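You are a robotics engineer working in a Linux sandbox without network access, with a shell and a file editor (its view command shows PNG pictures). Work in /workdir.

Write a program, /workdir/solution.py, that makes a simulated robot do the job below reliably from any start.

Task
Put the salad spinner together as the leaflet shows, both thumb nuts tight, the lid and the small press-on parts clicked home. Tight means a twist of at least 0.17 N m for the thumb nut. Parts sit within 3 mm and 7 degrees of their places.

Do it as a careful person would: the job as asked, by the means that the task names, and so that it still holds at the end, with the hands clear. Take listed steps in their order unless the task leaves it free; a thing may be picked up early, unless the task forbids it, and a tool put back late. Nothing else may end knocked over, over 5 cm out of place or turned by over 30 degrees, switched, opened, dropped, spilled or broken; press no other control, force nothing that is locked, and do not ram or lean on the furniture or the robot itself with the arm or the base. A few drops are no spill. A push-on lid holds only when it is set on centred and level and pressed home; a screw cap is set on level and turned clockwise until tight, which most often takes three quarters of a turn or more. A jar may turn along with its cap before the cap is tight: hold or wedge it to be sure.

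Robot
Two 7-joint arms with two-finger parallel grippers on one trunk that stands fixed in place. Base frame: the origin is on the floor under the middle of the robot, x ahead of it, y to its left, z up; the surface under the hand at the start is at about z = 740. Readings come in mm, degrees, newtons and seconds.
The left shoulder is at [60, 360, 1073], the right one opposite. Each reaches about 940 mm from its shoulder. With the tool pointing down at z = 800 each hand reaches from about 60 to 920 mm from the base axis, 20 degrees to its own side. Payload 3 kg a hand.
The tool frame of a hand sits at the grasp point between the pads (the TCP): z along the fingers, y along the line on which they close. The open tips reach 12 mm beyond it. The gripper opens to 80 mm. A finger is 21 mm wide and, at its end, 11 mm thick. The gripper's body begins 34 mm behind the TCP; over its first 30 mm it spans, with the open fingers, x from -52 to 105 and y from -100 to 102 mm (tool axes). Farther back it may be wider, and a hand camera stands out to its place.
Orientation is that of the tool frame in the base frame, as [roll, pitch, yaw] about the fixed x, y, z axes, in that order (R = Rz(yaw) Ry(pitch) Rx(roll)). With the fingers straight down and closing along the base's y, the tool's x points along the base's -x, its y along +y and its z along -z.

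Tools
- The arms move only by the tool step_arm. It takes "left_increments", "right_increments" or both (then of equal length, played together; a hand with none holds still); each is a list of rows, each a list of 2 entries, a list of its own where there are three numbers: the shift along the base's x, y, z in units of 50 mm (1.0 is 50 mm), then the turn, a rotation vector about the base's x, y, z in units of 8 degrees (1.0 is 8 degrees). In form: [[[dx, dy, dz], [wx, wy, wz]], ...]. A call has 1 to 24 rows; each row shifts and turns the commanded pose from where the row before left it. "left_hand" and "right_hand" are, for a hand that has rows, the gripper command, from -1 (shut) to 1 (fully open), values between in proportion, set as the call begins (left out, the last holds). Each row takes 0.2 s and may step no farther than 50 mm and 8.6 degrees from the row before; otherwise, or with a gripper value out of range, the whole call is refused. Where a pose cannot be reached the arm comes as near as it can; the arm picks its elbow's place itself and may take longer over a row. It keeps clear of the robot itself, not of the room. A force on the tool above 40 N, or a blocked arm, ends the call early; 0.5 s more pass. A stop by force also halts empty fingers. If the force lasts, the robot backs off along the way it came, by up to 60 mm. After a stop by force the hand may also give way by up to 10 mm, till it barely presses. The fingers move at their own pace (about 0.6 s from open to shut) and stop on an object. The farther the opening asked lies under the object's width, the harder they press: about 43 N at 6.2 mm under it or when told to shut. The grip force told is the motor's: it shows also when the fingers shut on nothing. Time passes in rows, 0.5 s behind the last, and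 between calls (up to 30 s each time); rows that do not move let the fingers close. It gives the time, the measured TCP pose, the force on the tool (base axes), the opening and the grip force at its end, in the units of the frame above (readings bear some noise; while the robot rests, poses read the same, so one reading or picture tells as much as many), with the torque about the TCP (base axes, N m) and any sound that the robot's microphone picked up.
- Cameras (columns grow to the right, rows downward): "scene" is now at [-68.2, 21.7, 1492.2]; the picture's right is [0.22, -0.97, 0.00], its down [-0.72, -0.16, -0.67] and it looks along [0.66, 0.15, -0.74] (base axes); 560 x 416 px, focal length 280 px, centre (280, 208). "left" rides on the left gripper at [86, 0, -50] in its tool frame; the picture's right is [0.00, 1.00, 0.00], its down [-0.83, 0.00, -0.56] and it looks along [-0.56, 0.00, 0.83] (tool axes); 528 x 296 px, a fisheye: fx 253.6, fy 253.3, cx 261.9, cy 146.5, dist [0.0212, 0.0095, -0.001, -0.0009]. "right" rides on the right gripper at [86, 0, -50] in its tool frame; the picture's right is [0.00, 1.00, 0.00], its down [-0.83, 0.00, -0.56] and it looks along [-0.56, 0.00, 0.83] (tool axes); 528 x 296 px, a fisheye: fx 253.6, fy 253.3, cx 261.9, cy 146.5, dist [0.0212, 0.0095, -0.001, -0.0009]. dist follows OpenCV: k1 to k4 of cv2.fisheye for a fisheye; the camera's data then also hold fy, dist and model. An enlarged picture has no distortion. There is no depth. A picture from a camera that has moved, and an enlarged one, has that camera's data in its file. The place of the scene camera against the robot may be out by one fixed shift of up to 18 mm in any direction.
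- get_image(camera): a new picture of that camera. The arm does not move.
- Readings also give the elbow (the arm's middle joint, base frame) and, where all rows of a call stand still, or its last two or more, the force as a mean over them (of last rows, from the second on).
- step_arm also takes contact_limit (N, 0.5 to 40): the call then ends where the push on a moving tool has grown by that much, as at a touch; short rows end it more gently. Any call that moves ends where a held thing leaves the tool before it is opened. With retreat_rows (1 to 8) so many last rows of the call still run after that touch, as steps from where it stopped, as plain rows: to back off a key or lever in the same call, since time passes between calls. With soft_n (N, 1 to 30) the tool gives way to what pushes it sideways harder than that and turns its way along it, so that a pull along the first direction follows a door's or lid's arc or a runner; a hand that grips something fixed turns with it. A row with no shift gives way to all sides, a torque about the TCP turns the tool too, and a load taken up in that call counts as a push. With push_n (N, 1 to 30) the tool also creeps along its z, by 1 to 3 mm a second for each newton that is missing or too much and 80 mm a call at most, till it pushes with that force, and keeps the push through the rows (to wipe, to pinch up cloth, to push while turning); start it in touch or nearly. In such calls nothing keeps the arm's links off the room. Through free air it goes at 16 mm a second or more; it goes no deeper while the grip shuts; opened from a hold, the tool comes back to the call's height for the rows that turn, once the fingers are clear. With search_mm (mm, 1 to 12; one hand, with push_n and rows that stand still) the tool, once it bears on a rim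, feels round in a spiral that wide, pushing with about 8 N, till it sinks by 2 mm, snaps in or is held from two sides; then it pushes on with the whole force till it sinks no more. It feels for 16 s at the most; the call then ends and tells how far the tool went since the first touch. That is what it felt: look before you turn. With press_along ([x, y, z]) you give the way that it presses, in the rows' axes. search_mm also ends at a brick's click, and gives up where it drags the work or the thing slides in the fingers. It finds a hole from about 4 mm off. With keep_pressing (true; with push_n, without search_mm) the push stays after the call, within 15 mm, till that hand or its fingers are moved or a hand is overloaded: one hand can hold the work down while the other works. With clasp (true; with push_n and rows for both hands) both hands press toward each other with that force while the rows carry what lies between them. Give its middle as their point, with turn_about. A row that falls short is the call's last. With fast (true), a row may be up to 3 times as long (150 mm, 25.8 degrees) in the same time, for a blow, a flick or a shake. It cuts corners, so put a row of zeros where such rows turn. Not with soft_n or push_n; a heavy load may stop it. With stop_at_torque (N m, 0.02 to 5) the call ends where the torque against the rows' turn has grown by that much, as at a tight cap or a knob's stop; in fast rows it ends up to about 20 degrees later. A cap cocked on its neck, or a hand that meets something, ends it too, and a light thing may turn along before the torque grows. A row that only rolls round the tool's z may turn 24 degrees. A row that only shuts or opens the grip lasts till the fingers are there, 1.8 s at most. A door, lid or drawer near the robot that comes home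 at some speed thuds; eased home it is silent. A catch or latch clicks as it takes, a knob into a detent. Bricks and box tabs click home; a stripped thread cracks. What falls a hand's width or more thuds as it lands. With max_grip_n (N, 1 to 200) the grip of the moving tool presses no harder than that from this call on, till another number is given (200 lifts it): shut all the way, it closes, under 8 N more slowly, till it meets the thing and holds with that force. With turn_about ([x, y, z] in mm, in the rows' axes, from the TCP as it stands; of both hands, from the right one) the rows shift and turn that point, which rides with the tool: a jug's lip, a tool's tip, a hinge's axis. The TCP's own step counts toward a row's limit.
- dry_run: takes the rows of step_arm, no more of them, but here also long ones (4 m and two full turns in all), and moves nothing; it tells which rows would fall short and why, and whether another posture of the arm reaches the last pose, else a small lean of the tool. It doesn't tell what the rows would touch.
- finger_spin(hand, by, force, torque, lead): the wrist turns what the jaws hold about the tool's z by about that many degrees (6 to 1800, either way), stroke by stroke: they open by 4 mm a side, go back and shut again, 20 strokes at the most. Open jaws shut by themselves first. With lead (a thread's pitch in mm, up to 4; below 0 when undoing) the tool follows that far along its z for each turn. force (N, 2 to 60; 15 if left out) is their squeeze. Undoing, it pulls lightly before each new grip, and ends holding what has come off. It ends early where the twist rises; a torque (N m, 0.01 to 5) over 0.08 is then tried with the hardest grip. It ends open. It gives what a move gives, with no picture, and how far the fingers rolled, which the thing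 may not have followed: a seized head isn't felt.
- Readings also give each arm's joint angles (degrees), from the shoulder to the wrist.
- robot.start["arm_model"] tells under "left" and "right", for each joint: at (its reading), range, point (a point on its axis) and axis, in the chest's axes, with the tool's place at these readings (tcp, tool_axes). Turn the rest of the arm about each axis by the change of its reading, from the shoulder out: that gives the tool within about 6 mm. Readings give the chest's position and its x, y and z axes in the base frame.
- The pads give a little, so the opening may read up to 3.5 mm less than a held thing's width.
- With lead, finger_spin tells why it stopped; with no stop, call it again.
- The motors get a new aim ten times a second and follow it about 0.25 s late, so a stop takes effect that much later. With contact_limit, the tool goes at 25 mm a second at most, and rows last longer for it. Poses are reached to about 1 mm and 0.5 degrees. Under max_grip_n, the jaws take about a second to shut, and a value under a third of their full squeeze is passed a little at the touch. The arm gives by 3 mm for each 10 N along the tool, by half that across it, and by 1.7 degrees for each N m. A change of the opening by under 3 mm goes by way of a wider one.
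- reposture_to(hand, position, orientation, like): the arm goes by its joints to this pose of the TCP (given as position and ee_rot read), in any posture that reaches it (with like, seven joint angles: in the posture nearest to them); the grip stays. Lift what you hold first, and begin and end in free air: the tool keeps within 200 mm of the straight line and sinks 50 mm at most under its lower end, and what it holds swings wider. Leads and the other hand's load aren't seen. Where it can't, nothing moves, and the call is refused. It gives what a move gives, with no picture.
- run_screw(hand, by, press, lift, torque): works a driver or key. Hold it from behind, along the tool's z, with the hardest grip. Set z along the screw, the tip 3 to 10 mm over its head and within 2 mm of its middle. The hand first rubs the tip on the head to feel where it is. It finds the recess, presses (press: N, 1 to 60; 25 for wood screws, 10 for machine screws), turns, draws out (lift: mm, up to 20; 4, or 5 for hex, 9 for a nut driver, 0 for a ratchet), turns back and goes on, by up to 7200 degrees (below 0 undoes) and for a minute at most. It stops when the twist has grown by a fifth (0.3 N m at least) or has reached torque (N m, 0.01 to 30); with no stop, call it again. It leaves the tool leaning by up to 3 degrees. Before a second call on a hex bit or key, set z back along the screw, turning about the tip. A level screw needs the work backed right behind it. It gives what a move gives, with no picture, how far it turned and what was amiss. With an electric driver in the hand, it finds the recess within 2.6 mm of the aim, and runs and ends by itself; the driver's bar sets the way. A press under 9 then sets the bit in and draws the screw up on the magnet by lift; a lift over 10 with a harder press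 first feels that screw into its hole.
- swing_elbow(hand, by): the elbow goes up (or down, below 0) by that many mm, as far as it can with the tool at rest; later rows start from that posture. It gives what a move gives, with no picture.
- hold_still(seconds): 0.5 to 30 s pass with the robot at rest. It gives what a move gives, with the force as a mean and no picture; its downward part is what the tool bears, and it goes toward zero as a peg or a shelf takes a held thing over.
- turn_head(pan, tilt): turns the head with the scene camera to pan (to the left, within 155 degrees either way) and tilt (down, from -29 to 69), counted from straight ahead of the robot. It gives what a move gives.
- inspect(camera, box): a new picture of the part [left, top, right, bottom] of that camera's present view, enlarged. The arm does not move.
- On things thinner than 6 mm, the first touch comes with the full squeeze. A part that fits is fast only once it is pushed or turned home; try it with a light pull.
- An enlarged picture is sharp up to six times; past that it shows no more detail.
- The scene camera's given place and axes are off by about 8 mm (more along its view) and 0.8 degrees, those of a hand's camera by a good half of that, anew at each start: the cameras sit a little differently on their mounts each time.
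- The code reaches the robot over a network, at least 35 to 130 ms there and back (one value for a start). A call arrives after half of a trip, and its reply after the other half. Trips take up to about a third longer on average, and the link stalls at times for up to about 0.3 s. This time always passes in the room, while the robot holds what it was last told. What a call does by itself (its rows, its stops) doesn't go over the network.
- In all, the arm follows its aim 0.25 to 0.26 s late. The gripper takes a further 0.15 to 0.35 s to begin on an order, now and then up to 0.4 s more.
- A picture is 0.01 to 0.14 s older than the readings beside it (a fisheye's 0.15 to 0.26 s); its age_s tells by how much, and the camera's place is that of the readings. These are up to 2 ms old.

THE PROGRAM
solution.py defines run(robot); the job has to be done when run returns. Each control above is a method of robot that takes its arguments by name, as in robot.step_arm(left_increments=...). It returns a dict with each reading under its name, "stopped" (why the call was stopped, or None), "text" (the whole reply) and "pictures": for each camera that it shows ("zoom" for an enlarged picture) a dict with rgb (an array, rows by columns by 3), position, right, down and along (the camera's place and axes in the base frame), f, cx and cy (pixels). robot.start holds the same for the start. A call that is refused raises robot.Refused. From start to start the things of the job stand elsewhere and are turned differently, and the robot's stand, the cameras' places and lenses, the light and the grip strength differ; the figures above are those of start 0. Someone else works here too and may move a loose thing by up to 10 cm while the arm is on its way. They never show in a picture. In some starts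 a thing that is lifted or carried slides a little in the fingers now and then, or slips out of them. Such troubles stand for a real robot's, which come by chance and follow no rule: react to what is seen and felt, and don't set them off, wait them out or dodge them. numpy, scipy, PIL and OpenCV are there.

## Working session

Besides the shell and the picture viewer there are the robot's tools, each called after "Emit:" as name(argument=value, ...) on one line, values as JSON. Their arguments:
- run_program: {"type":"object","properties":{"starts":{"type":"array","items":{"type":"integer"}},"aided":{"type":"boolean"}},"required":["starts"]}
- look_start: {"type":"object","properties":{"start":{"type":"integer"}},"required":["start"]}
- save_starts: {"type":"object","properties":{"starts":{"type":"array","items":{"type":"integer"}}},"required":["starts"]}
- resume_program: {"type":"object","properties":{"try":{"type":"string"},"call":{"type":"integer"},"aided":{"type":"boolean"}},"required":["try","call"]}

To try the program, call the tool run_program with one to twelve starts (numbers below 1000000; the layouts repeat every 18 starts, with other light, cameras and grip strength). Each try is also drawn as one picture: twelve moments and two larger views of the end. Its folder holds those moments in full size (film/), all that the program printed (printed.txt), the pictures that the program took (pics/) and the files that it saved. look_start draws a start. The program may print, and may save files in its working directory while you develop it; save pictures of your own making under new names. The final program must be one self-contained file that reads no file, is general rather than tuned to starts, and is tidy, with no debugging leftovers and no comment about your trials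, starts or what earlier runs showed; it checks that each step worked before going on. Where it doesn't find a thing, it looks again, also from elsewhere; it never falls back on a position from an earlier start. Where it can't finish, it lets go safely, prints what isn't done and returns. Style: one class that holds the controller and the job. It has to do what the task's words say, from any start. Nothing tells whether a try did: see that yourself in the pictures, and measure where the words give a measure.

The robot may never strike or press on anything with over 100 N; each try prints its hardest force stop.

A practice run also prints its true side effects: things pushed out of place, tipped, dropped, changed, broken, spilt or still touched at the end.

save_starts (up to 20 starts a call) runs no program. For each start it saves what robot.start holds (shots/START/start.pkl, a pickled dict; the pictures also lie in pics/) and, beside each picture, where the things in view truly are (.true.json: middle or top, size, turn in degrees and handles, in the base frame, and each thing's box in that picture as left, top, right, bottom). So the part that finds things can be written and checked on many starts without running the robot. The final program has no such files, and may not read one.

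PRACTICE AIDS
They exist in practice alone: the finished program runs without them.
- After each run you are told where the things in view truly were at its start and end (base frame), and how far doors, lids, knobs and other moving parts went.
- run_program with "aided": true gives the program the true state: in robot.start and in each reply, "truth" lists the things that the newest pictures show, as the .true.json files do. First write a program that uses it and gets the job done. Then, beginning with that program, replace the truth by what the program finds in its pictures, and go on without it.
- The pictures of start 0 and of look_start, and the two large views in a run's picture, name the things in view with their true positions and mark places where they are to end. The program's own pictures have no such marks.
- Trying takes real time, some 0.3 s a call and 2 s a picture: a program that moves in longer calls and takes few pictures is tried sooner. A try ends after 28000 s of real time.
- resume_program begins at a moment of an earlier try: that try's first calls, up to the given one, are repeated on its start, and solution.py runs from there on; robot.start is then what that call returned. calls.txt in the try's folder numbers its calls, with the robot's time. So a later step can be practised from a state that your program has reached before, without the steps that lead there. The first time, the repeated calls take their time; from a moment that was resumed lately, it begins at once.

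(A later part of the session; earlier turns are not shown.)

```bash
cd /workdir && cat src/b_parts.py
```

```text
# ---------------------------------------------------------------- the kit (mm; each part's origin is under its axis)

AXLE, IDLER_PIN, DRAIN, STUDS = (58.0, 0.0), (18.1, 20.7), (-35.0, -66.0), ((-52.0, 0.0), (24.0, -46.0))
LID_TOP, COVER_TOP, CRANK_ARM = 17.5, 16.5, 36.0
TABLE, TRAY_HALF, TRAY_FLOOR, HOLDERS = 740.0, np.array([130, 170]), 4.0, ((30, -60, 9.5), (90, -60, 11.5))
HANDLE = pose((-30, 60, LID_TOP), 24)
COVER_DISCS = [(*AXLE, 38), (*IDLER_PIN, 24), (*STUDS[0], 14), (*STUDS[1], 14)]


def rounded(radius, foot, top, fillet):
    return [(radius, foot), (radius, top - fillet), (radius - 0.3 * fillet, top - 0.3 * fillet), (radius - fillet, top)]


def plug(stem, stem_top, head, top):
    return shape([lathe([(stem - 1, 0), (stem, 1), (stem, stem_top), (head, stem_top), (head, top - 1.7),
                         (head - 1.7, top)])])


def gear(count, root, tip, extras=(), marks=()):
    return shape([[teeth(count, root, tip, 2.8, z) for z in (0, 9)], lathe([(root + 0.1, 0), (root + 0.1, 10)], n=48),
                  *extras], marks)


def square_shaft(side, foot, shoulder, tip, top):
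    return [slab(s, s, z) for s, z in ((side, foot), (side, shoulder), (tip, top))]


def bowl_shape():
    key = [slab(width, 7.7, z) + [0, -97.7, 0] for width, z in ((15.5, 74), (15.5, 94), (8, 100))]
    return shape([lathe([(10, 7.8), (10, 8.3)]), lathe(rounded(4, 8.3, 18, 1.5)), key],
                 [circle(94, 99.5, n=96), circle(59.6, 1.5, n=64)])


def basket_shape():
    column = [(12, 45), (12, 79.5), (9.5, 82.3), (6.2, 82.3), (6.2, 93), (5.2, 94)]
    return shape([lathe(column), square_shaft(7.8, 93, 101.3, 4.4, 104.3)],
                 [circle(80.8, 72.2, n=96), circle(84, 72.2, n=96)])


def lid_shape():
    z = LID_TOP
    solids = [lathe([(100.1, 0), (100.1, z)], n=96), lathe(rounded(4, z, z + 58, 1.5), AXLE, 20),
              lathe(rounded(3, z, z + 11, 1.2), IDLER_PIN, 16),
              [carry(HANDLE, hull([(x, y, r) for x in (-21.5, 21.5) for y in (-3, 3)], h))
               for r, h in ((4, 0), (4, 18), (2, 20))]]
    solids += [lathe([(6, z), (6, z + 14), *rounded(3, z + 14, z + 27, 1)], at, 16) for at in STUDS]
    arrow = np.array([(0, -99, z + 0.2), (11, -82.1, z + 0.2), (-11, -82.1, z + 0.2)])
    return shape(solids, [circle(6.6, z), circle(7.7, z, DRAIN), arrow])


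def cover_shape():
    z = COVER_TOP
    return shape([[hull(COVER_DISCS, 0), hull(COVER_DISCS, z)], lathe([(10, z), (10, z + 11), (7.1, z + 11), (7.1, z + 1)])],
                 [circle(11.7, z, AXLE)] + [circle(3.6, z, at) for at in STUDS])


def crank_shape():
    end = (CRANK_ARM, 0)
    return shape([lathe([(14, 0), (14, 15.8)]), [slab(22, 14, z) + [20, 0, 0] for z in (0, 7.8)],
                  lathe([(9, 0), (9, 9)], end), lathe(rounded(4, 9, 26.5, 1.3), end, 20)], [slab(15.7, 15.7, 15.8)])


def tray_outline(z):
    corners = [(a * (TRAY_HALF[0] - 18), b * (TRAY_HALF[1] - 18), 18) for a in (-1, 1) for b in (-1, 1)]
    return hull(corners, z)


def tray_shape():
    return shape([lathe([(r, TRAY_FLOOR), (r, 18), (r - 3.8, 18), (r - 3.8, 6)], (x, y)) for x, y, r in HOLDERS],
                 [tray_outline(10.5)])


def tray_discs():
    a, b = TRAY_HALF - 3.5
    rim = [(side * a, y, 3.5, 11) for side in (-1, 1) for y in np.linspace(14 - b, b - 14, 52)]
    rim += [(x, side * b, 3.5, 11) for side in (-1, 1) for x in np.linspace(14 - a, a - 14, 39)]
    rim += [(i * (a - 14.5 + x), k * (b - 14.5 + y), 3.5, 11) for i in (-1, 1) for k in (-1, 1)
            for x, y, _ in circle(14.5, n=16)[1:4]]
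    return rim + [(*holder, 18) for holder in HOLDERS]


def kind(mesh, period, discs, tint=None, ring=(7, 16, 15), rests=(), grip=(0, 0, 0), width=0, headings=range(0, 360, 15)):
    """What the program knows of a kind of part.

    period: the turn after which it looks the same (0: round); discs: (x, y, radius, top) that cover it;
    tint: its brightness and hue against the table's, and how far the brightness varies;
    ring: the least and greatest radius and the height of a round outline on it;
    rests: the tilts at which it can lie; grip, width, headings: where and how the tool holds it.
    """
    return Record(mesh=mesh, period=period, discs=np.array(discs, float), tint=tint, ring=ring, rests=rests,
                  grip=np.array(grip, float), width=width, headings=headings, height=mesh.points[:, 2].max(),
                  radius=norm(mesh.points[:, :2]).max())


WOOD = np.array([4.55, 0.32, 0.42])
WOOD_TINT, TRAY_TINT, MARK_TINT = (0, 0, 0, 0.6), (0.3, -0.45, -0.53, 0.45), (0.15, 0.34, 0.35, 0.45)
MARKS = {'bowl': (98, 92), 'lid': (88, LID_TOP)}
KINDS = {
    'tray': kind(tray_shape(), 360, tray_discs(), TRAY_TINT, (0, 0, TRAY_FLOOR)),
    'bowl': kind(bowl_shape(), 360, [(0, 0, 64 + 0.3 * z, z) for z in range(10, 101, 10)] + [(0, -95, 9, 100)],
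                 ring=(91, 97, 100)),
    'basket': kind(basket_shape(), 90, [(0, 0, 84, 73), (0, 0, 12, 105)], (0.0, -0.67, 0.4, 0.5), (79, 87, 72),
                   grip=(0, 0, 78), width=24),
    'lid': kind(lid_shape(), 360, [(0, 0, 100, LID_TOP), (*AXLE, 4, 76), (*IDLER_PIN, 3, 29)]
                + [(*at, 6, 45) for at in STUDS] + [(*carry(HANDLE, (x, 0, 0))[:2], 8, 38) for x in range(-18, 19, 9)],
                (0.72, -0.27, -0.38, 0.3), (96, 104, LID_TOP), grip=carry(HANDLE, (0, 0, 14.5)), width=14, headings=(24, 204)),
    'cover': kind(cover_shape(), 360, [(*d, COVER_TOP) for d in COVER_DISCS] + [(0, 0, 10, 28)]
                  + [(x, y, r, COVER_TOP) for x, y, r in ((-26, -1, 21), (-4, -4, 30), (25, -15, 36))],
                  (-0.08, -0.72, 0.48, 0.35), (0, 0, COVER_TOP), grip=(0, 0, COVER_TOP + 14), width=20),
    'large gear': kind(gear(24, 27, 32.3, [lathe([(11, 10), (11, 32.2)]), square_shaft(14.8, 32.2, 46, 11, 48.4)]),
                       90, [(0, 0, 32.5, 10), (0, 0, 11, 48.5)], (-0.09, 0.34, 0.3, 0.3), (25, 34, 10),
                       grip=(0, 0, 32), width=22),
    'crank': kind(crank_shape(), 360, [(0, 0, 14, 16), (16, 0, 7, 8), (24, 0, 7, 8), (CRANK_ARM, 0, 9, 9), (CRANK_ARM, 0, 4, 27)],
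                  (0.65, -0.29, -0.38, 0.35), grip=(0, 0, 15.5), width=28),
    'idler gear': kind(gear(12, 11.85, 17.2, marks=[circle(3.25, 10)]), 30, [(0, 0, 17.3, 10)], (-0.05, -0.64, -0.93, 0.35),
                       grip=(0, 0, 16.5), width=34, headings=range(0, 360, 30)),
    'small gear': kind(gear(10, 9.3, 14.75, marks=[slab(9, 9, 10)]), 180, [(0, 0, 14.8, 10)], (0.2, -0.11, 0.7, 0.35),
                       grip=(0, 0, 15), width=29, headings=range(18, 360, 36)),
    'bush': kind(shape([lathe(rounded(8, 0, 15.6, 2))], [circle(4.4)]), 0, [(0, 0, 8, 16)], (0.65, -0.27, -0.28, 0.3),
                 rests=(90,), grip=(0, 0, 16), width=16),
    'nut 1': kind(shape([lathe([(10.8, 0), (10.8, 13), (10.1, 14)])], [circle(3.3), circle(3.3, 14)]), 0, [(0, 0, 11, 14)],
                (-0.6, -0.25, -0.36, 0.28), rests=(90,), grip=(0, 0, 15.5), width=22),
    'stopper': kind(plug(7.3, 9, 12, 22), 0, [(0, 0, 12, 22)], (0.0, -0.32, -0.4, 0.25),
                    rests=(60,), grip=(0, 0, 24), width=24),
    'button': kind(plug(6.6, 12, 10, 22.5), 0, [(0, 0, 10, 23)], (-0.11, 0.8, -0.27, 0.35),
                   rests=(74,), grip=(0, 0, 26), width=20),
    'grip': kind(shape([lathe(rounded(11, 0, 30, 3))], [circle(4.2)]), 0, [(0, 0, 11, 30)], (0.18, 0.1, -0.98, 0.35),
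                 rests=(90,), grip=(0, 0, 22), width=22),
    'cap': kind(shape([lathe(rounded(10, 0, 13, 2))], [circle(4.2)]), 0, [(0, 0, 10, 13)], (0.35, -0.26, -0.34, 0.5),
                rests=(90,), grip=(0, 0, 15.5), width=20),
}
KINDS['nut 2'] = KINDS['nut 1']
LEAFLET = kind(shape([[slab(193, 420, 0), slab(2, 420, 265)]]), 180, [], (0.35, -0.23, -0.3, 0.45), (0, 0, 0))


def seat(host, at, entry, fall=0.0, clicks=False):
    """Where a part belongs on its host, how far above that they first meet, and how far it is left to fall."""
    return Record(host=host, at=np.array(at, float), entry=entry, fall=fall, clicks=clicks)


SEATS = {
    'bush': seat('bowl', (0, 0, 8.3), 37, fall=37),
    'basket': seat('bowl', (0, 0, 9.6), 16),
    'lid': seat('bowl', (0, 0, 88), 28, clicks=True),
    'small gear': seat('basket', (0, 0, 88 + LID_TOP - 9.6), 9),
    'idler gear': seat('lid', (*IDLER_PIN, LID_TOP), 11, fall=7),
    'large gear': seat('lid', (*AXLE, LID_TOP), 58),
    'cover': seat('lid', (0, 0, LID_TOP), 58),
    'nut 1': seat('lid', (*STUDS[0], LID_TOP + COVER_TOP), 11),
    'nut 2': seat('lid', (*STUDS[1], LID_TOP + COVER_TOP), 11),
    'button': seat('cover', (0, 0, COVER_TOP - 1), 12, clicks=True),
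    'stopper': seat('lid', (*DRAIN, LID_TOP - 9), 9, clicks=True),
    'crank': seat('large gear', (0, 0, 32.2), 26),
    'cap': seat('lid', (*AXLE, LID_TOP + 48.4), 10, clicks=True),
    'grip': seat('crank', (CRANK_ARM, 0, 9), 18, clicks=True),
}
LOOK_ALIKES = ('bush', 'cap', 'stopper', 'nut 1', 'nut 2')
STROKE, TWIST = 270, 0.22
TEETH = {'small gear': 10, 'idler gear': 12, 'large gear': 24}


def discs_of(name, T):
    """The upright discs (x, y, radius, top) that cover a part at a pose."""
    part = KINDS[name]
    if lean_of(T) > 20:
        points = carry(T, part.mesh.points)
        return np.array([[*points.mean(0)[:2], norm((points - points.mean(0))[:, :2]).max(), points[:, 2].max()]])
    return np.c_[carry(T, part.discs[:, :3] * [1, 1, 0])[:, :2], part.discs[:, 2], T[2, 3] + part.discs[:, 3]]


def meshing_yaw(driver, A, name, at):
    """A yaw at which the teeth of a gear at a point fall between those of the driver at pose A."""
    toward = bearing(at - A[:3, 3])
    return toward + 180 + ((toward - yaw_of(A)) * TEETH[driver] - 180) / TEETH[name]


# ---------------------------------------------------------------- the robot's hands (tool frame)

SHOULDERS = {'left': np.array([60, 360, 1073.0]), 'right': np.array([60, -360, 1073.0])}
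WRIST_MIDDLE = {'left': 135, 'right': 225}
LOOKOUTS = {'right': [(510, -90), (760, -90), (760, -330), (510, -330)],
            'left': [(510, 150), (760, 150), (760, 390), (510, 390), (510, 620), (760, 620)]}
OFFSETS = ((0, 0), (0, 2), (0, 4), (0, 6.5), (4, 0), (-4, 0))
PITCHES = (-48, -40, -32, -24, -16, -8, 0, 8, 16, 24, 30)
FINGER = shape([[slab(width, outer - inner, z) + [0, (inner + outer) / 2, 0] for width, inner, outer, z in
                 ((22, 12, 28, -37), (22, 6, 15, -10), (22, -0.3, 15, -9.9), (22, -0.3, 13, 12.3))]])


def tool_pose(at, heading, pitch=0.0):
    """Fingers down, the camera toward heading; a pitch above 0 lowers the camera's side."""
    return pose(at, heading, pitch, 180)


def tool_angles(T):
    """The heading, the pitch and the roll of a tool pose."""
    return np.degrees([np.arctan2(T[1, 0], T[0, 0]), -np.arcsin(T[2, 0]), np.arctan2(-T[2, 1], -T[2, 2])])


def fingers(T, opening):
    return [(FINGER, T @ pose(yaw=side) @ pose((0, opening / 2, 0))) for side in (0, 180)]


def wrist_turn(hand, T):
    """How far the wrist is from the middle of its range at this pose."""
    return wrap(yaw_of(T) - bearing(T[:3, 3] - SHOULDERS[hand]) - WRIST_MIDDLE[hand])


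def stretch(hand, T):
    """The distance from the shoulder to the wrist at this pose."""
    back = SHOULDERS[hand] - (T[:3, 3] - 207 * T[:3, 2])
    along = back @ T[:3, 2]
    return np.hypot(along, norm(back - along * T[:3, 2]) - 88)


def reachable(hand, T):
    return abs(wrist_turn(hand, T)) < 148 and all(240 < stretch(hand, raised(T, by)) < 704 for by in (0, 990 - T[2, 3]))


def sheet(x0, x1, half, z, step):
    x, y = np.meshgrid(np.linspace(x0, x1, int((x1 - x0) / step) + 2), np.linspace(-half, half, int(2 * half / step) + 2))
    return np.c_[x.ravel(), y.ravel(), np.full(x.size, z)]


HAND = np.vstack([sheet(-24, 24, 102, -36, 6), sheet(-53, -24, 22, -40, 7), sheet(-53, -24, 22, -60, 15),
                  sheet(-53, 80, 22, -82, 15), *(sheet(-32, 32, 102, z, 16) for z in (-52, -75, -100)),
                  carry(pose((94, 0, -62), pitch=-34), np.vstack([sheet(-14, 14, 15, z, 8) for z in (-14, 0, 14)])),
                  sheet(-20, 20, 95, -130, 16), *(circle(47, z, n=20) for z in (-112, -135, -160))])


@cache
def finger_points(opening):
    one = np.vstack([sheet(-11, 11, thick / 2, z, 6) + [0, (opening + thick) / 2, 0]
                     for thick, z in ((13, 12.3), (14, 2), (15, -10), (21, -23), (28, -36))])
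    return np.vstack([one, one * [1, -1, 1]])


def arm_points(hand, T):
    """Points on the hand's body, on the wrist and under the forearm."""
    wrist = carry(T, (0, 0, -207))
    back = (SHOULDERS[hand] - wrist) / norm(SHOULDERS[hand] - wrist)
    under = wrist + np.outer(np.arange(0, 300, 50), back)[:, None] + circle(42, -55, n=12)
    return np.vstack([carry(T, HAND), under.reshape(-1, 3)])


def clearance(points, discs, enough=12.0):
    """How far the points keep from the side or the top of every disc; height counts threefold."""
    least, most = points.min(0), points.max(0)
    outside = norm(discs[:, :2] - np.clip(discs[:, :2], least[:2], most[:2])) - discs[:, 2]
    discs = discs[(outside < enough) & (discs[:, 3] > least[2] - enough / 3)]
    points = points[points[:, 2] < discs[:, 3].max(initial=0) + enough / 3]
    aside = cdist(points[:, :2], discs[:, :2]) - discs[:, 2]
    return np.maximum(aside, 3 * (points[:, 2:] - discs[:, 3])).min(initial=enough)


def tip_depth(pitch):
    """How far the fingers reach under the TCP at a pitch."""
    return polar(1, abs(pitch))[:2] @ [12.3, 11]


def grasps(name, P, pitches=PITCHES, offsets=OFFSETS):
    """The ways to hold a part where it rests, the plainest first; an offset is a shift (ahead, up) of the tool."""
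    part, tilt, points = KINDS[name], lean_of(P), carry(P, KINDS[name].mesh.points)
    tips = carry(P, part.grip) - 12.3 * UP
    if tilt > 45:
        tips = np.r_[carry(P, max(17.5, part.grip[2] - 2) * UP)[:2], points[:, 2].min() + 2]
    holds = [(tips, heading, part.width) for heading in yaw_of(P) + np.array(part.headings)]
    if 45 < tilt < 135:
        along = bearing(P[:3, 2])
        holds = [(tips, along + turn, part.width) for turn in (0, 180)]
        holds += [(np.r_[middle_of(name, P)[:2], tips[2]], along + turn, np.ptp(points @ polar(1, along))) for turn in (90, 270)]
    options = [Record(cost=abs(pitch) / 12 + 0.5 * up + 0.8 * abs(ahead) + glare(heading), width=width, pitch=pitch,
                      offset=(ahead, up), tool=tool_pose(at + polar(ahead, heading, tip_depth(pitch) + up), heading, pitch))
               for pitch in pitches for ahead, up in offsets for at, heading, width in holds]
    return sorted(options, key=lambda option: option.cost)


def put_downs(hand, name, held, spot, pitch):
    """The reachable poses of the tool and of its part for putting the part down on a spot."""
    level = tool_pose((0, 0, 0), 0, np.clip(pitch, PITCHES[0], PITCHES[-1]))
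    lowest = min(carry(level @ held, KINDS[name].mesh.points)[:, 2].min(), -tip_depth(tool_angles(level)[1]) - 1)
    level = pose(-np.r_[middle_of(name, level @ held)[:2], lowest]) @ level
    for turn in sorted(range(-135, 136, 30), key=abs):
        T = pose(spot, bearing(spot - SHOULDERS[hand]) + WRIST_MIDDLE[hand] + turn) @ level
        if reachable(hand, T):
            yield T, T @ held


def crowding(room):
    """A cost for having little room."""
    return np.inf if room < 1.5 else 0.8 * max(0.0, 9 - room)


def glare(heading):
    """A cost for looking toward the window."""
    return max(0.0, -np.cos(np.radians(heading))) ** 2
```

```bash
cd /workdir && cat src/c_survey.py
```

```text
# ---------------------------------------------------------------- finding things in pictures from above

def tints(view):
    """Each pixel's brightness, redness and yellowness against those of the table."""
    r, g, b = np.log(cv2.GaussianBlur(view.rgb, (0, 0), 1).astype(np.float32) + 8).transpose(2, 0, 1)
    tint = np.dstack([(r + g + b) / 3, r - g, g - b])
    some, wood = tint[::4, ::4].reshape(-1, 3), WOOD
    for width in (0.3, 0.2, 0.15):
        weight = np.exp(-norm((some - wood) / [3 * width, width, width]) ** 2)
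        wood = (weight @ some + 50 * wood) / (weight.sum() + 50)
    return (tint - wood).astype(np.float32)


def likeness(view, points, *wanted):
    """How like the nearest of the wanted tints the picture is at some points (0 to 1)."""
    if not hasattr(view, 'tint'):
        view.tint = tints(view)
    tint = sample(view.tint, project(view, points))
    spreads = [[w[3], *(0.09 + 0.1 * np.abs(w[1:3] + WOOD[1:]))] for w in wanted]
    return np.max([np.exp(-0.5 * norm((tint - w[:3]) / s) ** 2) for w, s in zip(wanted, spreads)], 0)


def unhidden(view, points, blinds=()):
    """Which points lie in the picture and clear of the blinds' outlines."""
    covered = np.zeros(view.rgb.shape[:2], np.uint8)
    for mesh, T in [*view.blinds, *blinds]:
        outline = cv2.convexHull(np.clip(project(view, carry(T, mesh.points)), -3000, 3000).astype(np.int32))
        cv2.fillConvexPoly(covered, outline, 1)
    at = project(view, points)
    return within(view, at) & (sample(covered, at) == 0)


def mosaic(views, points, *wanted):
    """The likeness of some points to the wanted tints, as a mean over the pictures that show them."""
    seen = [unhidden(view, points) for view in views]
    return sum(s * likeness(view, points, *wanted) for s, view in zip(seen, views)) / (sum(seen) + 0.01)


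def level_grid(centre, half, step, z):
    span = np.arange(-half, half + step / 2, step)
    x, y = np.meshgrid(span + centre[0], span + centre[1])
    return np.dstack([x, y, np.full_like(x, z)])


def rings_round(middle, radii, n=32):
    return np.multiply.outer(radii, circle(1, n=n)) + middle


def round_spots(view, ring):
    """The roundish outlines of that size (least and greatest radius, height), each as (clearness, middle)."""
    least, most, height = ring
    step = 1 if most < 40 else 2
    grid = level_grid(on_level(view, view.centre, TABLE), 260, step, TABLE + height)
    tone = sample(cv2.GaussianBlur(view.tone, (0, 0), 0.5 * step), project(view, grid))
    gx, gy = (cv2.Sobel(tone, cv2.CV_32F, *d) / 8 for d in ((1, 0), (0, 1)))
    xx, xy, yy = np.sum(gx * gx, 2), np.sum(gx * gy, 2), np.sum(gy * gy, 2)
    scale, total = (unhidden(view, grid) / (xx + yy + 0.045 ** 2)).astype(np.float32), 0
    for angle in range(0, 180, 15):
        c, s = map(float, polar(1, angle)[:2])
        across = (c * c * xx + 2 * c * s * xy + s * s * yy) * scale
        across = np.pad(across * across * across, most)
        for side in (-1, 1):
            corners = [(most + round(r * s), most + round(r * c)) for r in side * np.arange(least, most + 1, step) / step]
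            total = total + reduce(np.maximum, (across[i:i + len(grid), k:k + len(grid)] for i, k in corners)) / 24
    total = cv2.GaussianBlur(total, (0, 0), 1.5)
    peaks = (total == cv2.dilate(total, np.ones((21, 21)))) & (total > 0.3)
    return list(zip(total[peaks], grid[peaks]))


def by_colour(views, part, yaws, region=lambda x, y: True):
    """The pose at which a large thing's outline holds most of its colour, and its surroundings least."""
    grid, options = level_grid((650, 150), 750, 5, TABLE + part.ring[2]), []
    ground = mosaic(views, grid, *{WOOD_TINT, TRAY_TINT} - {part.tint})
    votes = (mosaic(views, grid, part.tint) - ground) * region(grid[..., 0], grid[..., 1])
    half = int(part.radius / 5) + 6
    for yaw in yaws:
        inside = np.zeros((2 * half + 1,) * 2, np.uint8)
        outline = carry(pose(yaw=yaw), part.mesh.points)[:, :2] / 5 + half
        cv2.fillConvexPoly(inside, cv2.convexHull(outline.round().astype(np.int32)), 1)
        around = cv2.dilate(inside, np.ones((7, 7))) - inside
        match = cv2.filter2D(votes, -1, inside / inside.sum() - around / around.sum(), borderType=cv2.BORDER_CONSTANT)
        options.append((match.max(), yaw, grid.reshape(-1, 3)[match.argmax()]))
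    _, yaw, at = max(options, key=lambda option: option[0])
    return pose((*at[:2], TABLE), yaw)


def leaflet_in(views, tray):
    """The pose of the leaflet, which stands behind the tray and faces the robot."""
    T = by_colour(views, LEAFLET, range(-21, 22, 3), lambda x, y: (x > tray[0, 3] + TRAY_HALF[0]) & (y > tray[1, 3] - 250))
    fits = [fit(views, LEAFLET.mesh, T @ pose((0, y, 0)), [10, 20, 0, 0, 0, 3], reaches=(16, 10, 5, 3)) for y in (-25, 0, 25)]
    return max(fits, key=lambda f: f.score).pose


def large_thing(views, name, tray=None):
    """The best fit of the tray, the bowl, the basket, the lid or the cover."""
    part, fits = KINDS[name], []
    if name in ('bowl', 'basket'):
        spots = sorted((spot for view in views for spot in round_spots(view, part.ring)), key=lambda spot: -spot[0])
        guesses = [pose((*at[:2], TABLE)) for _, at in spots[:4]]
    else:
        guesses = [by_colour(views, part, range(0, 1 if name == 'lid' else 360, 5))]
    for T in guesses:
        T[2, 3] = TABLE if tray is None else floor_at(tray, T[:3, 3])
        turns = {'tray': (0, 180), 'basket': (0, 30, 60)}.get(name, (0,))
        if name in MARKS:
            radius, z = MARKS[name]
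            marked = mosaic(views, rings_round(T[:3, 3] + z * UP, radius + np.arange(-6, 7, 3), 180), MARK_TINT).sum(0)
            turns = [2 * np.argmax(ndimage.uniform_filter1d(marked, 5, mode='wrap')) + 90]
        shown = [unhidden(view, carry(T, part.mesh.points)[None]).mean() for view in views]
        best = [view for view, share in zip(views, shown) if share >= 0.8 * max(shown)]
        fits += [fit(best, part.mesh, T @ pose(yaw=turn), [8, 8, 0, 0, 0, 4], reaches=(14, 9, 5, 3, 2)) for turn in turns]
    return max(fits, key=lambda f: f.score, default=Record(score=0.0))


def floor_at(tray, at):
    return TABLE + TRAY_FLOOR * np.all(np.abs(carry(inv(tray), (*at[:2], 0))[:2]) < TRAY_HALF)


def middle_of(name, T):
    return carry(T, KINDS[name].height / 2 * UP)


def resting(name, at, yaw, tilt=0.0):
    """The pose of a part that rests on the level at[2], with its middle over at."""
    T = pose(yaw=yaw, pitch=tilt)
    return pose(at - np.r_[middle_of(name, T)[:2], carry(T, KINDS[name].mesh.points)[:, 2].min() * (tilt > 0)]) @ T


def refit(view, name, at, radius, tilts=(0,), blinds=(), count=400):
    """The best fit of a part that rests near a point, turned in any way."""
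    part, guesses = KINDS[name], []
    for tilt in tilts:
        yaws = np.arange(0, 360, 15) if tilt else np.arange(0, part.period or 1, 6 if 'gear' in name else 10)
        guesses += [resting(name, at, yaw, tilt) for yaw in yaws]
    return locate(view, part.mesh, guesses, radius, [4, 4, 0, 0, 0, 8], blinds, keep=2, count=count)


def colouring(view, part, at):
    """How well a place shows a part's colour, with table or tray round it (0 to 1)."""
    radius = part.discs[0, 2]
    own = likeness(view, rings_round(at, np.linspace(0.2, 0.9, 5) * radius), part.tint).mean()
    ground = likeness(view, rings_round(at, radius + np.array([14, 19, 24])), WOOD_TINT, TRAY_TINT).mean()
    return min(1.0, 0.1 + 2 * own) * min(1.0, 0.1 + 2.5 * ground)


def judged(views, name, at, radius=9):
    """The best fit of a small part near a point, standing or lying, with its worth over the pictures."""
    part, best = KINDS[name], Record(worth=0.0)
    for tilt in (0, *part.rests):
        if best.worth < 0.8:
            f = refit(views[0], name, at, radius, (tilt,), count=160)
            fits = [f] + [fit([view], part.mesh, f.pose, [3, 3, 0, 0, 0, 3], count=160) for view in views[1:]]
            colours = [colouring(view, part, middle_of(name, f.pose)) for view in views]
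            worth = np.mean([g.score for g in fits]) * np.mean(colours) ** 0.5 * (0.9 if tilt else 1)
            best = max(best, Record(name=name, pose=f.pose, worth=worth), key=lambda b: b.worth)
    return best


def small_things(views, wanted, known):
    """Fits of the wanted small parts, away from the known things."""
    tray, large = known['tray'], [(KINDS[name].mesh, T) for name, T in known.items() if 60 < KINDS[name].radius < 150]
    taken = [(carry(tray, (x, y, 0)), r) for x, y, r in HOLDERS]
    taken += [(middle_of(name, T), KINDS[name].discs[0, 2]) for name, T in known.items() if KINDS[name].radius < 60]
    spots, table = [], []
    for ring in {KINDS[name].ring for name in wanted}:
        fitting = [name for name in wanted if KINDS[name].ring == ring]
        for view in views:
            spots += [(clearness * max(colouring(view, KINDS[name], at) for name in fitting), at, fitting)
                      for clearness, at in round_spots(view, ring)]
    for _, at, fitting in sorted(spots, key=lambda spot: -spot[0]):
        outline = rings_round(at, [KINDS[fitting[0]].ring[1]])
        shown = sorted((view for view in views if unhidden(view, outline, large).mean() > 0.75),
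                       key=lambda view: norm(at - view.pose[:3, 3]))[:3]
        if not shown or any(norm(at[:2] - middle[:2]) < radius + 4 for middle, radius in taken):
            continue
        colours = {name: np.mean([colouring(view, KINDS[name], at) for view in shown]) for name in fitting}
        fits = {name: judged(shown, name, np.r_[at[:2], floor_at(tray, at)])
                for name in fitting if colours[name] > max(0.15, 0.4 * max(colours.values()))}
        table.append([fits.get(name, Record(worth=0.0)) for name in wanted])
        best = max(table[-1], key=lambda f: f.worth)
        taken += [(at, 6)]
        if best.worth > 0.55:
            taken += [(carry(best.pose, (x, y, KINDS[best.name].height / 2)), r) for x, y, r, _ in KINDS[best.name].discs]
        if len(table) >= len(wanted) + 8:
            break
    worths = np.array([[f.worth for f in row] for row in table]).reshape(-1, len(wanted))
    return [table[i][k] for i, k in zip(*linear_sum_assignment(-worths)) if worths[i, k] > 0.4]


def calibrated(views, name, T):
    """The fit of a part and of the camera's place on the hand, from pictures taken round the part."""
    mesh = KINDS[name].mesh
    fits = [locate(view, mesh, [T], 20, [6, 6, 12, 0, 0, 3], keep=2) for view in views]
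    slopes, misses = [np.c_[np.zeros((3, 3)), 0.05 * np.eye(3)]], [np.zeros(3)]
    for view, f in zip(views, fits):
        slopes.append(f.score * np.c_[np.eye(3), -view.pose[:3, :3]] * [1, 1, 0, 1, 1, 1])
        misses.append(f.score * between(T, f.pose)[:3])
    start = np.linalg.lstsq(np.vstack(slopes), np.concatenate(misses), rcond=None)[0]
    moved = [Record(**{**vars(view), 'pose': view.pose @ pose(start[3:])}) for view in views]
    T = stepped(T, np.r_[start[:3], 0, 0, np.median([between(T, f.pose)[5] for f in fits])])
    f = fit(moved, mesh, T, [8, 8, 0, 0, 0, 3], (), (20, 14, 9, 5, 3, 2, 2), 500, [5, 5, 6, 0.5, 0.5, 0.5])
    f.mount = pose(start[3:]) @ f.mount
    return f
```

```bash
cd /workdir && sed -n 1,300p src/d_job.py
```

```text
class SpinnerJob:
    """Puts the salad spinner together: the left hand assembles, either hand brings awkward parts within its reach.

    A step that does not work raises RuntimeError; the part is then looked for again and the step repeated.
    """

    def __init__(self, robot):
        self.robot, self.now, self.clicked = robot, robot.start, False
        self.things, self.fitted, self.held = {}, ['bowl'], {}
        self.ground, self.leaflet, self.shoved = None, None, np.zeros(3)
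        self.correction, self.lens, self.mount = {}, {}, {}
        for hand in SHOULDERS:
            self.correction[hand] = np.eye(4)
            self.lens[hand] = view_of(robot.start['pictures'][hand], np.eye(4))
            self.mount[hand] = inv(self.tool(hand)) @ self.lens[hand].given

    # ------------------------------------------------------------ moving

    def call(self, control, **arguments):
        reply = getattr(self.robot, control)(**arguments)
        self.now = {**self.now, **reply}
        self.clicked |= 'snap' in str(reply.get('heard'))
        return reply

    def tool(self, hand):
        return pose(self.now[hand + '_position'], *self.now[hand + '_ee_rot'][::-1])

    def opening(self, hand):
        return self.now[hand + '_gripper_width']

    def play(self, hand, steps, opening=None, **options):
        """Run steps (shift and turn); False if they ended at a touch or a twist that was asked for."""
        if opening is not None:
            options[hand + '_hand'] = float(np.clip(opening / 40 - 1, -1, 1))
        rows = [[list(map(float, s[:3] / 50)), list(map(float, s[3:] / 8))] for s in np.array(steps, float)]
        for first in range(0, len(rows), 24):
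            stopped = self.call('step_arm', **{hand + '_increments': rows[first:first + 24]}, **options)['stopped']
            if hand in self.held and self.opening(hand) < self.held[hand].width - 5:
                raise RuntimeError(f'the {self.held.pop(hand).name} slipped out of the fingers')
            if stopped and not options.keys() & {'contact_limit', 'stop_at_torque', 'push_n'}:
                raise RuntimeError(f'the {hand} arm was stopped: {stopped}')
            if stopped:
                return False
        return True

    def go(self, hand, *goals, stride=40.0, rest=0, **options):
        """Move through some poses, the wrist turning within its range."""
        ends, steps = [], []
        for T in (self.tool(hand), *goals):
            heading = bearing(T[:3, 3] - SHOULDERS[hand]) + WRIST_MIDDLE[hand] + wrist_turn(hand, T)
            ends.append(np.r_[T[:3, 3], heading, tool_angles(T)[1:]])
        for start, end in zip(ends, ends[1:]):
            count = int(max(norm((end - start)[:3]) / stride, np.abs(end - start)[3:].sum() / 8.4)) + 1
            poses = [pose(p[:3], *p[3:]) @ pose(roll=180) for p in np.linspace(start, end, count + 1)]
            steps += [between(a, b) for a, b in zip(poses, poses[1:])]
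        return self.play(hand, steps + [np.zeros(6)] * rest, **options)

    def roll(self, by, rows, **options):
        """Turn the left tool clockwise about its own axis."""
        return self.play('left', [np.r_[0, 0, 0, self.tool('left')[:3, 2] * by / rows]] * rows, **options)

    def settle(self, hand, goal, tolerance):
        for _ in range(10):
            error = between(self.tool(hand), goal)
            if norm(error[:2]) < tolerance and abs(error[2]) < 3 * tolerance and norm(error[3:]) < 1.5 * tolerance:
                return
            self.play(hand, [0.8 * error])

    def squeeze(self, hand, opening, **options):
        self.play(hand, [np.zeros(6)], opening, **options)

    def over_all(self, hand):
        """The height at which the hand, with what it holds, passes over everything."""
        hang = KINDS[self.held[hand].name].grip[2] + 10 if hand in self.held else 20
        return max([TABLE + 110, *(discs_of(*thing)[:, 3].max() for thing in self.things.items())]) + hang + 25

    def travel(self, hand, goal, opening=None, rest=2):
        """Go up, across and down to a pose, the last part feeling for anything in the way."""
        here, height = self.tool(hand), self.over_all(hand)
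        if here[2, 3] < height - 30:
            self.go(hand, raised(here, 30), stride=15)
        above = raised(goal, max(0, height - goal[2, 3]))
        self.go(hand, raised(here, max(0, height - here[2, 3])), above, opening=opening, rest=rest * (goal[2, 3] >= height))
        if goal[2, 3] < height:
            discs = self.obstacles()
            near = discs[norm(discs[:, :2] - goal[:2, 3]) < discs[:, 2] + 220]
            free = raised(goal, max(0, height - discs[:, 3].max() + max(near[:, 3], default=TABLE) - 15 - goal[2, 3]))
            self.go(hand, free, stride=30, rest=rest * (free[2, 3] <= goal[2, 3]))
            if free[2, 3] > goal[2, 3] and not self.go(hand, goal, stride=10, rest=rest, contact_limit=4):
                raise RuntimeError(f'something is in the way of the {hand} hand')

    def park(self, hand):
        side = np.sign(SHOULDERS[hand][1])
        goal = tool_pose((400, 520 * side, 1080), 180 - 60 * side)
        if norm(between(self.tool(hand), goal)[:3]) > 30:
            self.travel(hand, goal, rest=0)

    def take_turn(self, hand):
        for other in SHOULDERS.keys() - {hand}:
            self.park(other)

    # ------------------------------------------------------------ looking

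    def picture(self, hand, point, size):
        """An enlarged picture that spans about that size round a point."""
        local = carry(inv(self.tool(hand) @ self.mount[hand] @ self.correction[hand]), point)
        half = float(np.clip(self.lens[hand].f[0] * np.arctan(size / 2 / norm(local)), 44, 147))
        u, v = np.clip(pixels(self.lens[hand], local), half, np.array(self.lens[hand].rgb.shape[1::-1]) - half)
        reply = self.call('inspect', camera=hand, box=[int(u - half), int(v - half), int(u + half), int(v + half)])
        view = view_of(reply['pictures']['zoom'], self.correction[hand], fingers(self.tool(hand), self.opening(hand)))
        view.hand = hand
        return view

    def viewpoint(self, hand, point, distance, heading, slant, off=34.0):
        """The tool pose from which the camera sees the point from that side, slanting from the vertical."""
        T = tool_pose((0, 0, 0), heading, slant - off)
        eye = point + polar(distance * np.sin(np.radians(slant)), heading, distance * np.cos(np.radians(slant)))
        return pose(eye - carry(T, self.mount[hand][:3, 3])) @ T

    def from_above(self, hand, places, turn=10):
        views = []
        self.take_turn(hand)
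        for x, y in places:
            point = np.array([x, y, TABLE])
            heading = bearing(point - SHOULDERS[hand]) + turn * np.sign(SHOULDERS[hand][1])
            self.travel(hand, self.viewpoint(hand, point, 330, heading, 10), 80)
            views.append(self.picture(hand, point, 1000))
        return views

    def calibrate(self, hand, name, views):
        """Find how the hand's camera sits on its mount, from pictures all round a large part."""
        for _ in range(3):
            self.things[name] = large_thing(views, name, self.things['tray']).pose
            point, poses, close = carry(self.things[name], (0, 0, 20)), [], []
            for turn in range(-140, 141, 10):
                heading = bearing(point - SHOULDERS[hand]) + WRIST_MIDDLE[hand] + turn
                options = (self.viewpoint(hand, point, 140 + KINDS[name].radius, heading, slant, 31) for slant in (38, 30, 22, 14))
                poses += [T for T in options if reachable(hand, T) and self.room(hand, T, 80) > 15][:1]
            for k in np.linspace(0, len(poses) - 1, 4).round().astype(int):
                self.go(hand, poses[k], stride=48, rest=2)
                close.append(self.picture(hand, point, 2.15 * KINDS[name].radius))
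            f = calibrated(close, name, self.things[name])
            if f.score > 0.5:
                self.correction[hand] = self.correction[hand] @ f.mount
                return
            views[:] = self.from_above(hand, LOOKOUTS[hand], 40)
        raise RuntimeError(f'the {name} was not found')

    def survey(self):
        """Calibrate the cameras and find every thing."""
        views = {'right': self.from_above('right', LOOKOUTS['right'])}
        self.things['tray'] = large_thing(views['right'], 'tray').pose
        self.calibrate('right', 'cover', views['right'])
        views['left'] = self.from_above('left', LOOKOUTS['left'])
        self.calibrate('left', 'lid', views['left'])
        views = views['right'] + views['left']
        for view in views:
            view.pose = view.given @ self.correction[view.hand]
        self.things = {}
        self.find(list(KINDS), views)
        outlines = [carry(T, KINDS[name].mesh.points)[:, :2] for name, T in self.things.items()]
        self.ground = cv2.convexHull(np.vstack(outlines).astype(np.float32))

    def identify(self, names, views):
        """Note where the pictures show the named things; gives the names of those that they don't show."""
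        for name in names:
            self.things.pop(name, None)
        for name in (name for name in KINDS if name in names and KINDS[name].radius > 60):
            f = large_thing(views, name, self.things.get('tray'))
            if f.score > 0.36:
                self.things[name] = f.pose
        small = [name for name in names if KINDS[name].radius < 60]
        if small and 'tray' in self.things:
            self.things.update({f.name: f.pose for f in small_things(views, small, self.things)})
        return [name for name in names if name not in self.things]

    def find(self, names, views):
        """Find things in the pictures, or else look over the whole table, from other sides each time."""
        missing = self.identify(names, views)
        for turn, shift in ((10, 0), (50, -70), (90, 70)):
            if missing:
                views = [view for hand in SHOULDERS for view in self.from_above(hand, np.add(LOOKOUTS[hand], shift), turn)]
                missing = self.identify([name for name in KINDS if name not in self.fitted or name in missing], views)
        if missing:
            raise RuntimeError('not found: ' + ', '.join(missing))

    def blinds(self, but):
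        """The fitted and the held parts, as things that can hide another."""
        poses = {name: self.things[name] for name in self.fitted[3:]}
        poses.update({held.name: self.tool(hand) @ held.pose for hand, held in self.held.items()})
        return [(KINDS[name].mesh, T) for name, T in poses.items() if name != but]

    def examine(self, hand, name):
        """Look closely at a loose part; False if it is not as it was thought to be."""
        part, was = KINDS[name], self.things[name]
        view = self.picture(hand, middle_of(name, was), 2 * part.radius + 40)
        at = middle_of(name, was)
        at[2] = floor_at(self.things['tray'], at)
        if carry(was, part.mesh.points)[:, 2].min() > TABLE + 6:
            fits = {name: locate(view, part.mesh, [was], 6, [2, 2, 3, 4, 4, 6], self.blinds(name))}
        else:
            rivals = [other for other in LOOK_ALIKES if name in LOOK_ALIKES and other not in self.fitted]
            fits = {other: refit(view, other, at, 9, (0, *KINDS[other].rests)) for other in {name, *rivals}}
        seen = max(fits, key=lambda other: fits[other].score + 0.1 * (other == name))
        if fits[seen].score < 0.4:
            raise RuntimeError(f'the {name} is no longer where it was')
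        self.things[name], self.things[seen] = self.things[seen], fits[seen].pose
        return seen == name and norm(self.things[name][:3, 2] - was[:3, 2]) < 0.3

    def follow(self, view, name):
        """Measure anew the spinner as a whole, which may have turned about the tool, and one of its parts."""
        frame, pivot = 'lid' if 'lid' in self.fitted else 'bowl', pose(self.now['left_position'])
        for turns, radius in (((0,), 8), (range(-60, 21, 8), 14)):
            guesses = [pivot @ pose(yaw=turn) @ inv(pivot) @ self.things[frame] for turn in turns]
            f = locate(view, KINDS[frame].mesh, guesses, radius, [3, 3, 0, 0, 0, 3], self.blinds(frame), keep=2)
            if f.score > 0.4:
                break
        if f.score < 0.3:
            raise RuntimeError('the spinner is no longer where it was')
        moved = f.pose @ inv(self.things[frame])
        self.things.update({other: moved @ self.things[other] for other in self.fitted})
        if name != frame:
            part = KINDS[name]
            guesses = [self.things[name] @ pose(yaw=turn) for turn in np.arange(-12, 13, 4)]
            f = locate(view, part.mesh, guesses, 1, [0.4, 0.4, 0, 0, 0, 4], self.blinds(name))
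            if f.score > 0.3:
                self.things[name] = f.pose

    def measure_hold(self, hand, view):
        """Measure how the part sits between the fingers."""
        held = self.held[hand]
        part, T = KINDS[held.name], self.tool(hand)
        f = locate(view, part.mesh, [T @ held.pose], 3, [1, 1, 0.4, 1, 1, 3 if part.period else 0], axes=T[:3, :2].T)
        if f.score > 0.3:
            held.pose = inv(T) @ f.pose

    # ------------------------------------------------------------ planning

    def obstacles(self, but=None):
        return np.vstack([discs_of(name, T) for name, T in self.things.items() if name != but])

    def room(self, hand, T, opening, name=None, P=None, others=None):
        """The room that the arm has at a pose, while it handles a part at pose P."""
        others = self.obstacles(name) if others is None else others
        arm, tips = arm_points(hand, T), carry(T, finger_points(opening) if opening else [-36 * UP])
        x, y, z = carry(inv(self.leaflet), np.vstack([arm, tips])).T
        off_leaflet = np.max([np.abs(x) - 96.5 * (1 - z / 265), np.abs(y) - 210, z - 265], 0).min() - 4
        room = min(off_leaflet, 3 * (arm[:, 2].min() - TABLE - 2), clearance(arm, others), clearance(tips, others))
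        if name:
            own = discs_of(name, P)
            room = min(room, clearance(arm, own), clearance(tips, own[norm(own[:, :2] - T[:2, 3]) > own[:, 2] + 7]))
        return room

    def homes(self, name):
        """The poses in which a part may end, each as (cost, pose)."""
        host = self.things[SEATS[name].host]
        at = carry(pose(host[:3, 3], yaw_of(host)), SEATS[name].at)
        driver = {'idler gear': 'small gear', 'large gear': 'idler gear'}.get(name)
        if driver:
            yaws = meshing_yaw(driver, self.things[driver], name, at) + np.arange(0, 360, 360 / TEETH[name])
        else:
            yaws = yaw_of(host) + np.arange(0, 360, {'lid': 360, 'cover': 360, 'small gear': 90, 'crank': 90}.get(name, 10))
        period = {'large gear': 90, 'crank': 360}.get(name)
        return [(abs(wrap(yaw - yaw_of(self.things['lid']) - 90, period)) / 10 if period else 0, pose(at, yaw)) for yaw in yaws]

    def seating(self, name, held, near=None):
        """The left tool's best pose for putting a held part home."""
        seat, best = SEATS[name], Record(cost=np.inf)
        for cost, home in self.homes(name):
            T = home @ inv(held)
            if near is not None:
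                cost += abs(wrap(yaw_of(T) - yaw_of(near)))
            else:
                cost += abs(wrist_turn('left', T) - STROKE / 2) / 20 if name.startswith('nut') else glare(yaw_of(T))
            if cost < best.cost and reachable('left', T):
                opening = None if seat.host == 'bowl' else KINDS[name].width + 7
                room = self.room('left', raised(T, seat.fall), opening, name, raised(home, seat.fall))
                cost += crowding(room if near is None else max(room, 1.5))
                best = min(best, Record(cost=cost, tool=T, home=home), key=lambda option: option.cost)
        return best

    def spots(self, hand, name, P):
        """Free places on the table or the tray within a hand's reach and the left one's, the roomiest first."""
        part, discs = KINDS[name], self.obstacles(name)
        grid = np.vstack([P[:3, 3], level_grid((550, 200), 500, 20, 0).reshape(-1, 3)])
        needed = discs[:, 2] + np.maximum(min(part.radius, 70) + 10, np.where(discs[:, 3] > TABLE + 36, 110, 40))
        slack = np.minimum((cdist(grid[:, :2], discs[:, :2]) - needed).min(1), 10)
        fits = (slack > -60) & (norm((grid - SHOULDERS[hand])[:, :2]) < 780)
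        fits &= np.abs(norm((grid - SHOULDERS['left'])[:, :2]) - 570) < (190 if part.radius < 60 else 290)
        order = np.argsort(0.03 * norm((grid - grid[0])[:, :2]) - slack)
        return [np.r_[grid[k, :2], floor_at(self.things['tray'], grid[k])] for k in order[fits[order]]
                if cv2.pointPolygonTest(self.ground, tuple(grid[k, :2]), True) > 0.6 * part.radius][:60]

    def way_in(self, name, P):
        """The best grasp with which the left hand can take a standing part from pose P straight to its home."""
        best, others = Record(cost=np.inf), self.obstacles(name)
        offsets = {'bush': [(0, 6)], 'idler gear': OFFSETS[:2]}.get(name, OFFSETS[:4 if name == 'crank' else 3])
        for way in grasps(name, P, PITCHES if KINDS[name].radius > 60 else (0,), offsets) if lean_of(P) < 20 else ():
```

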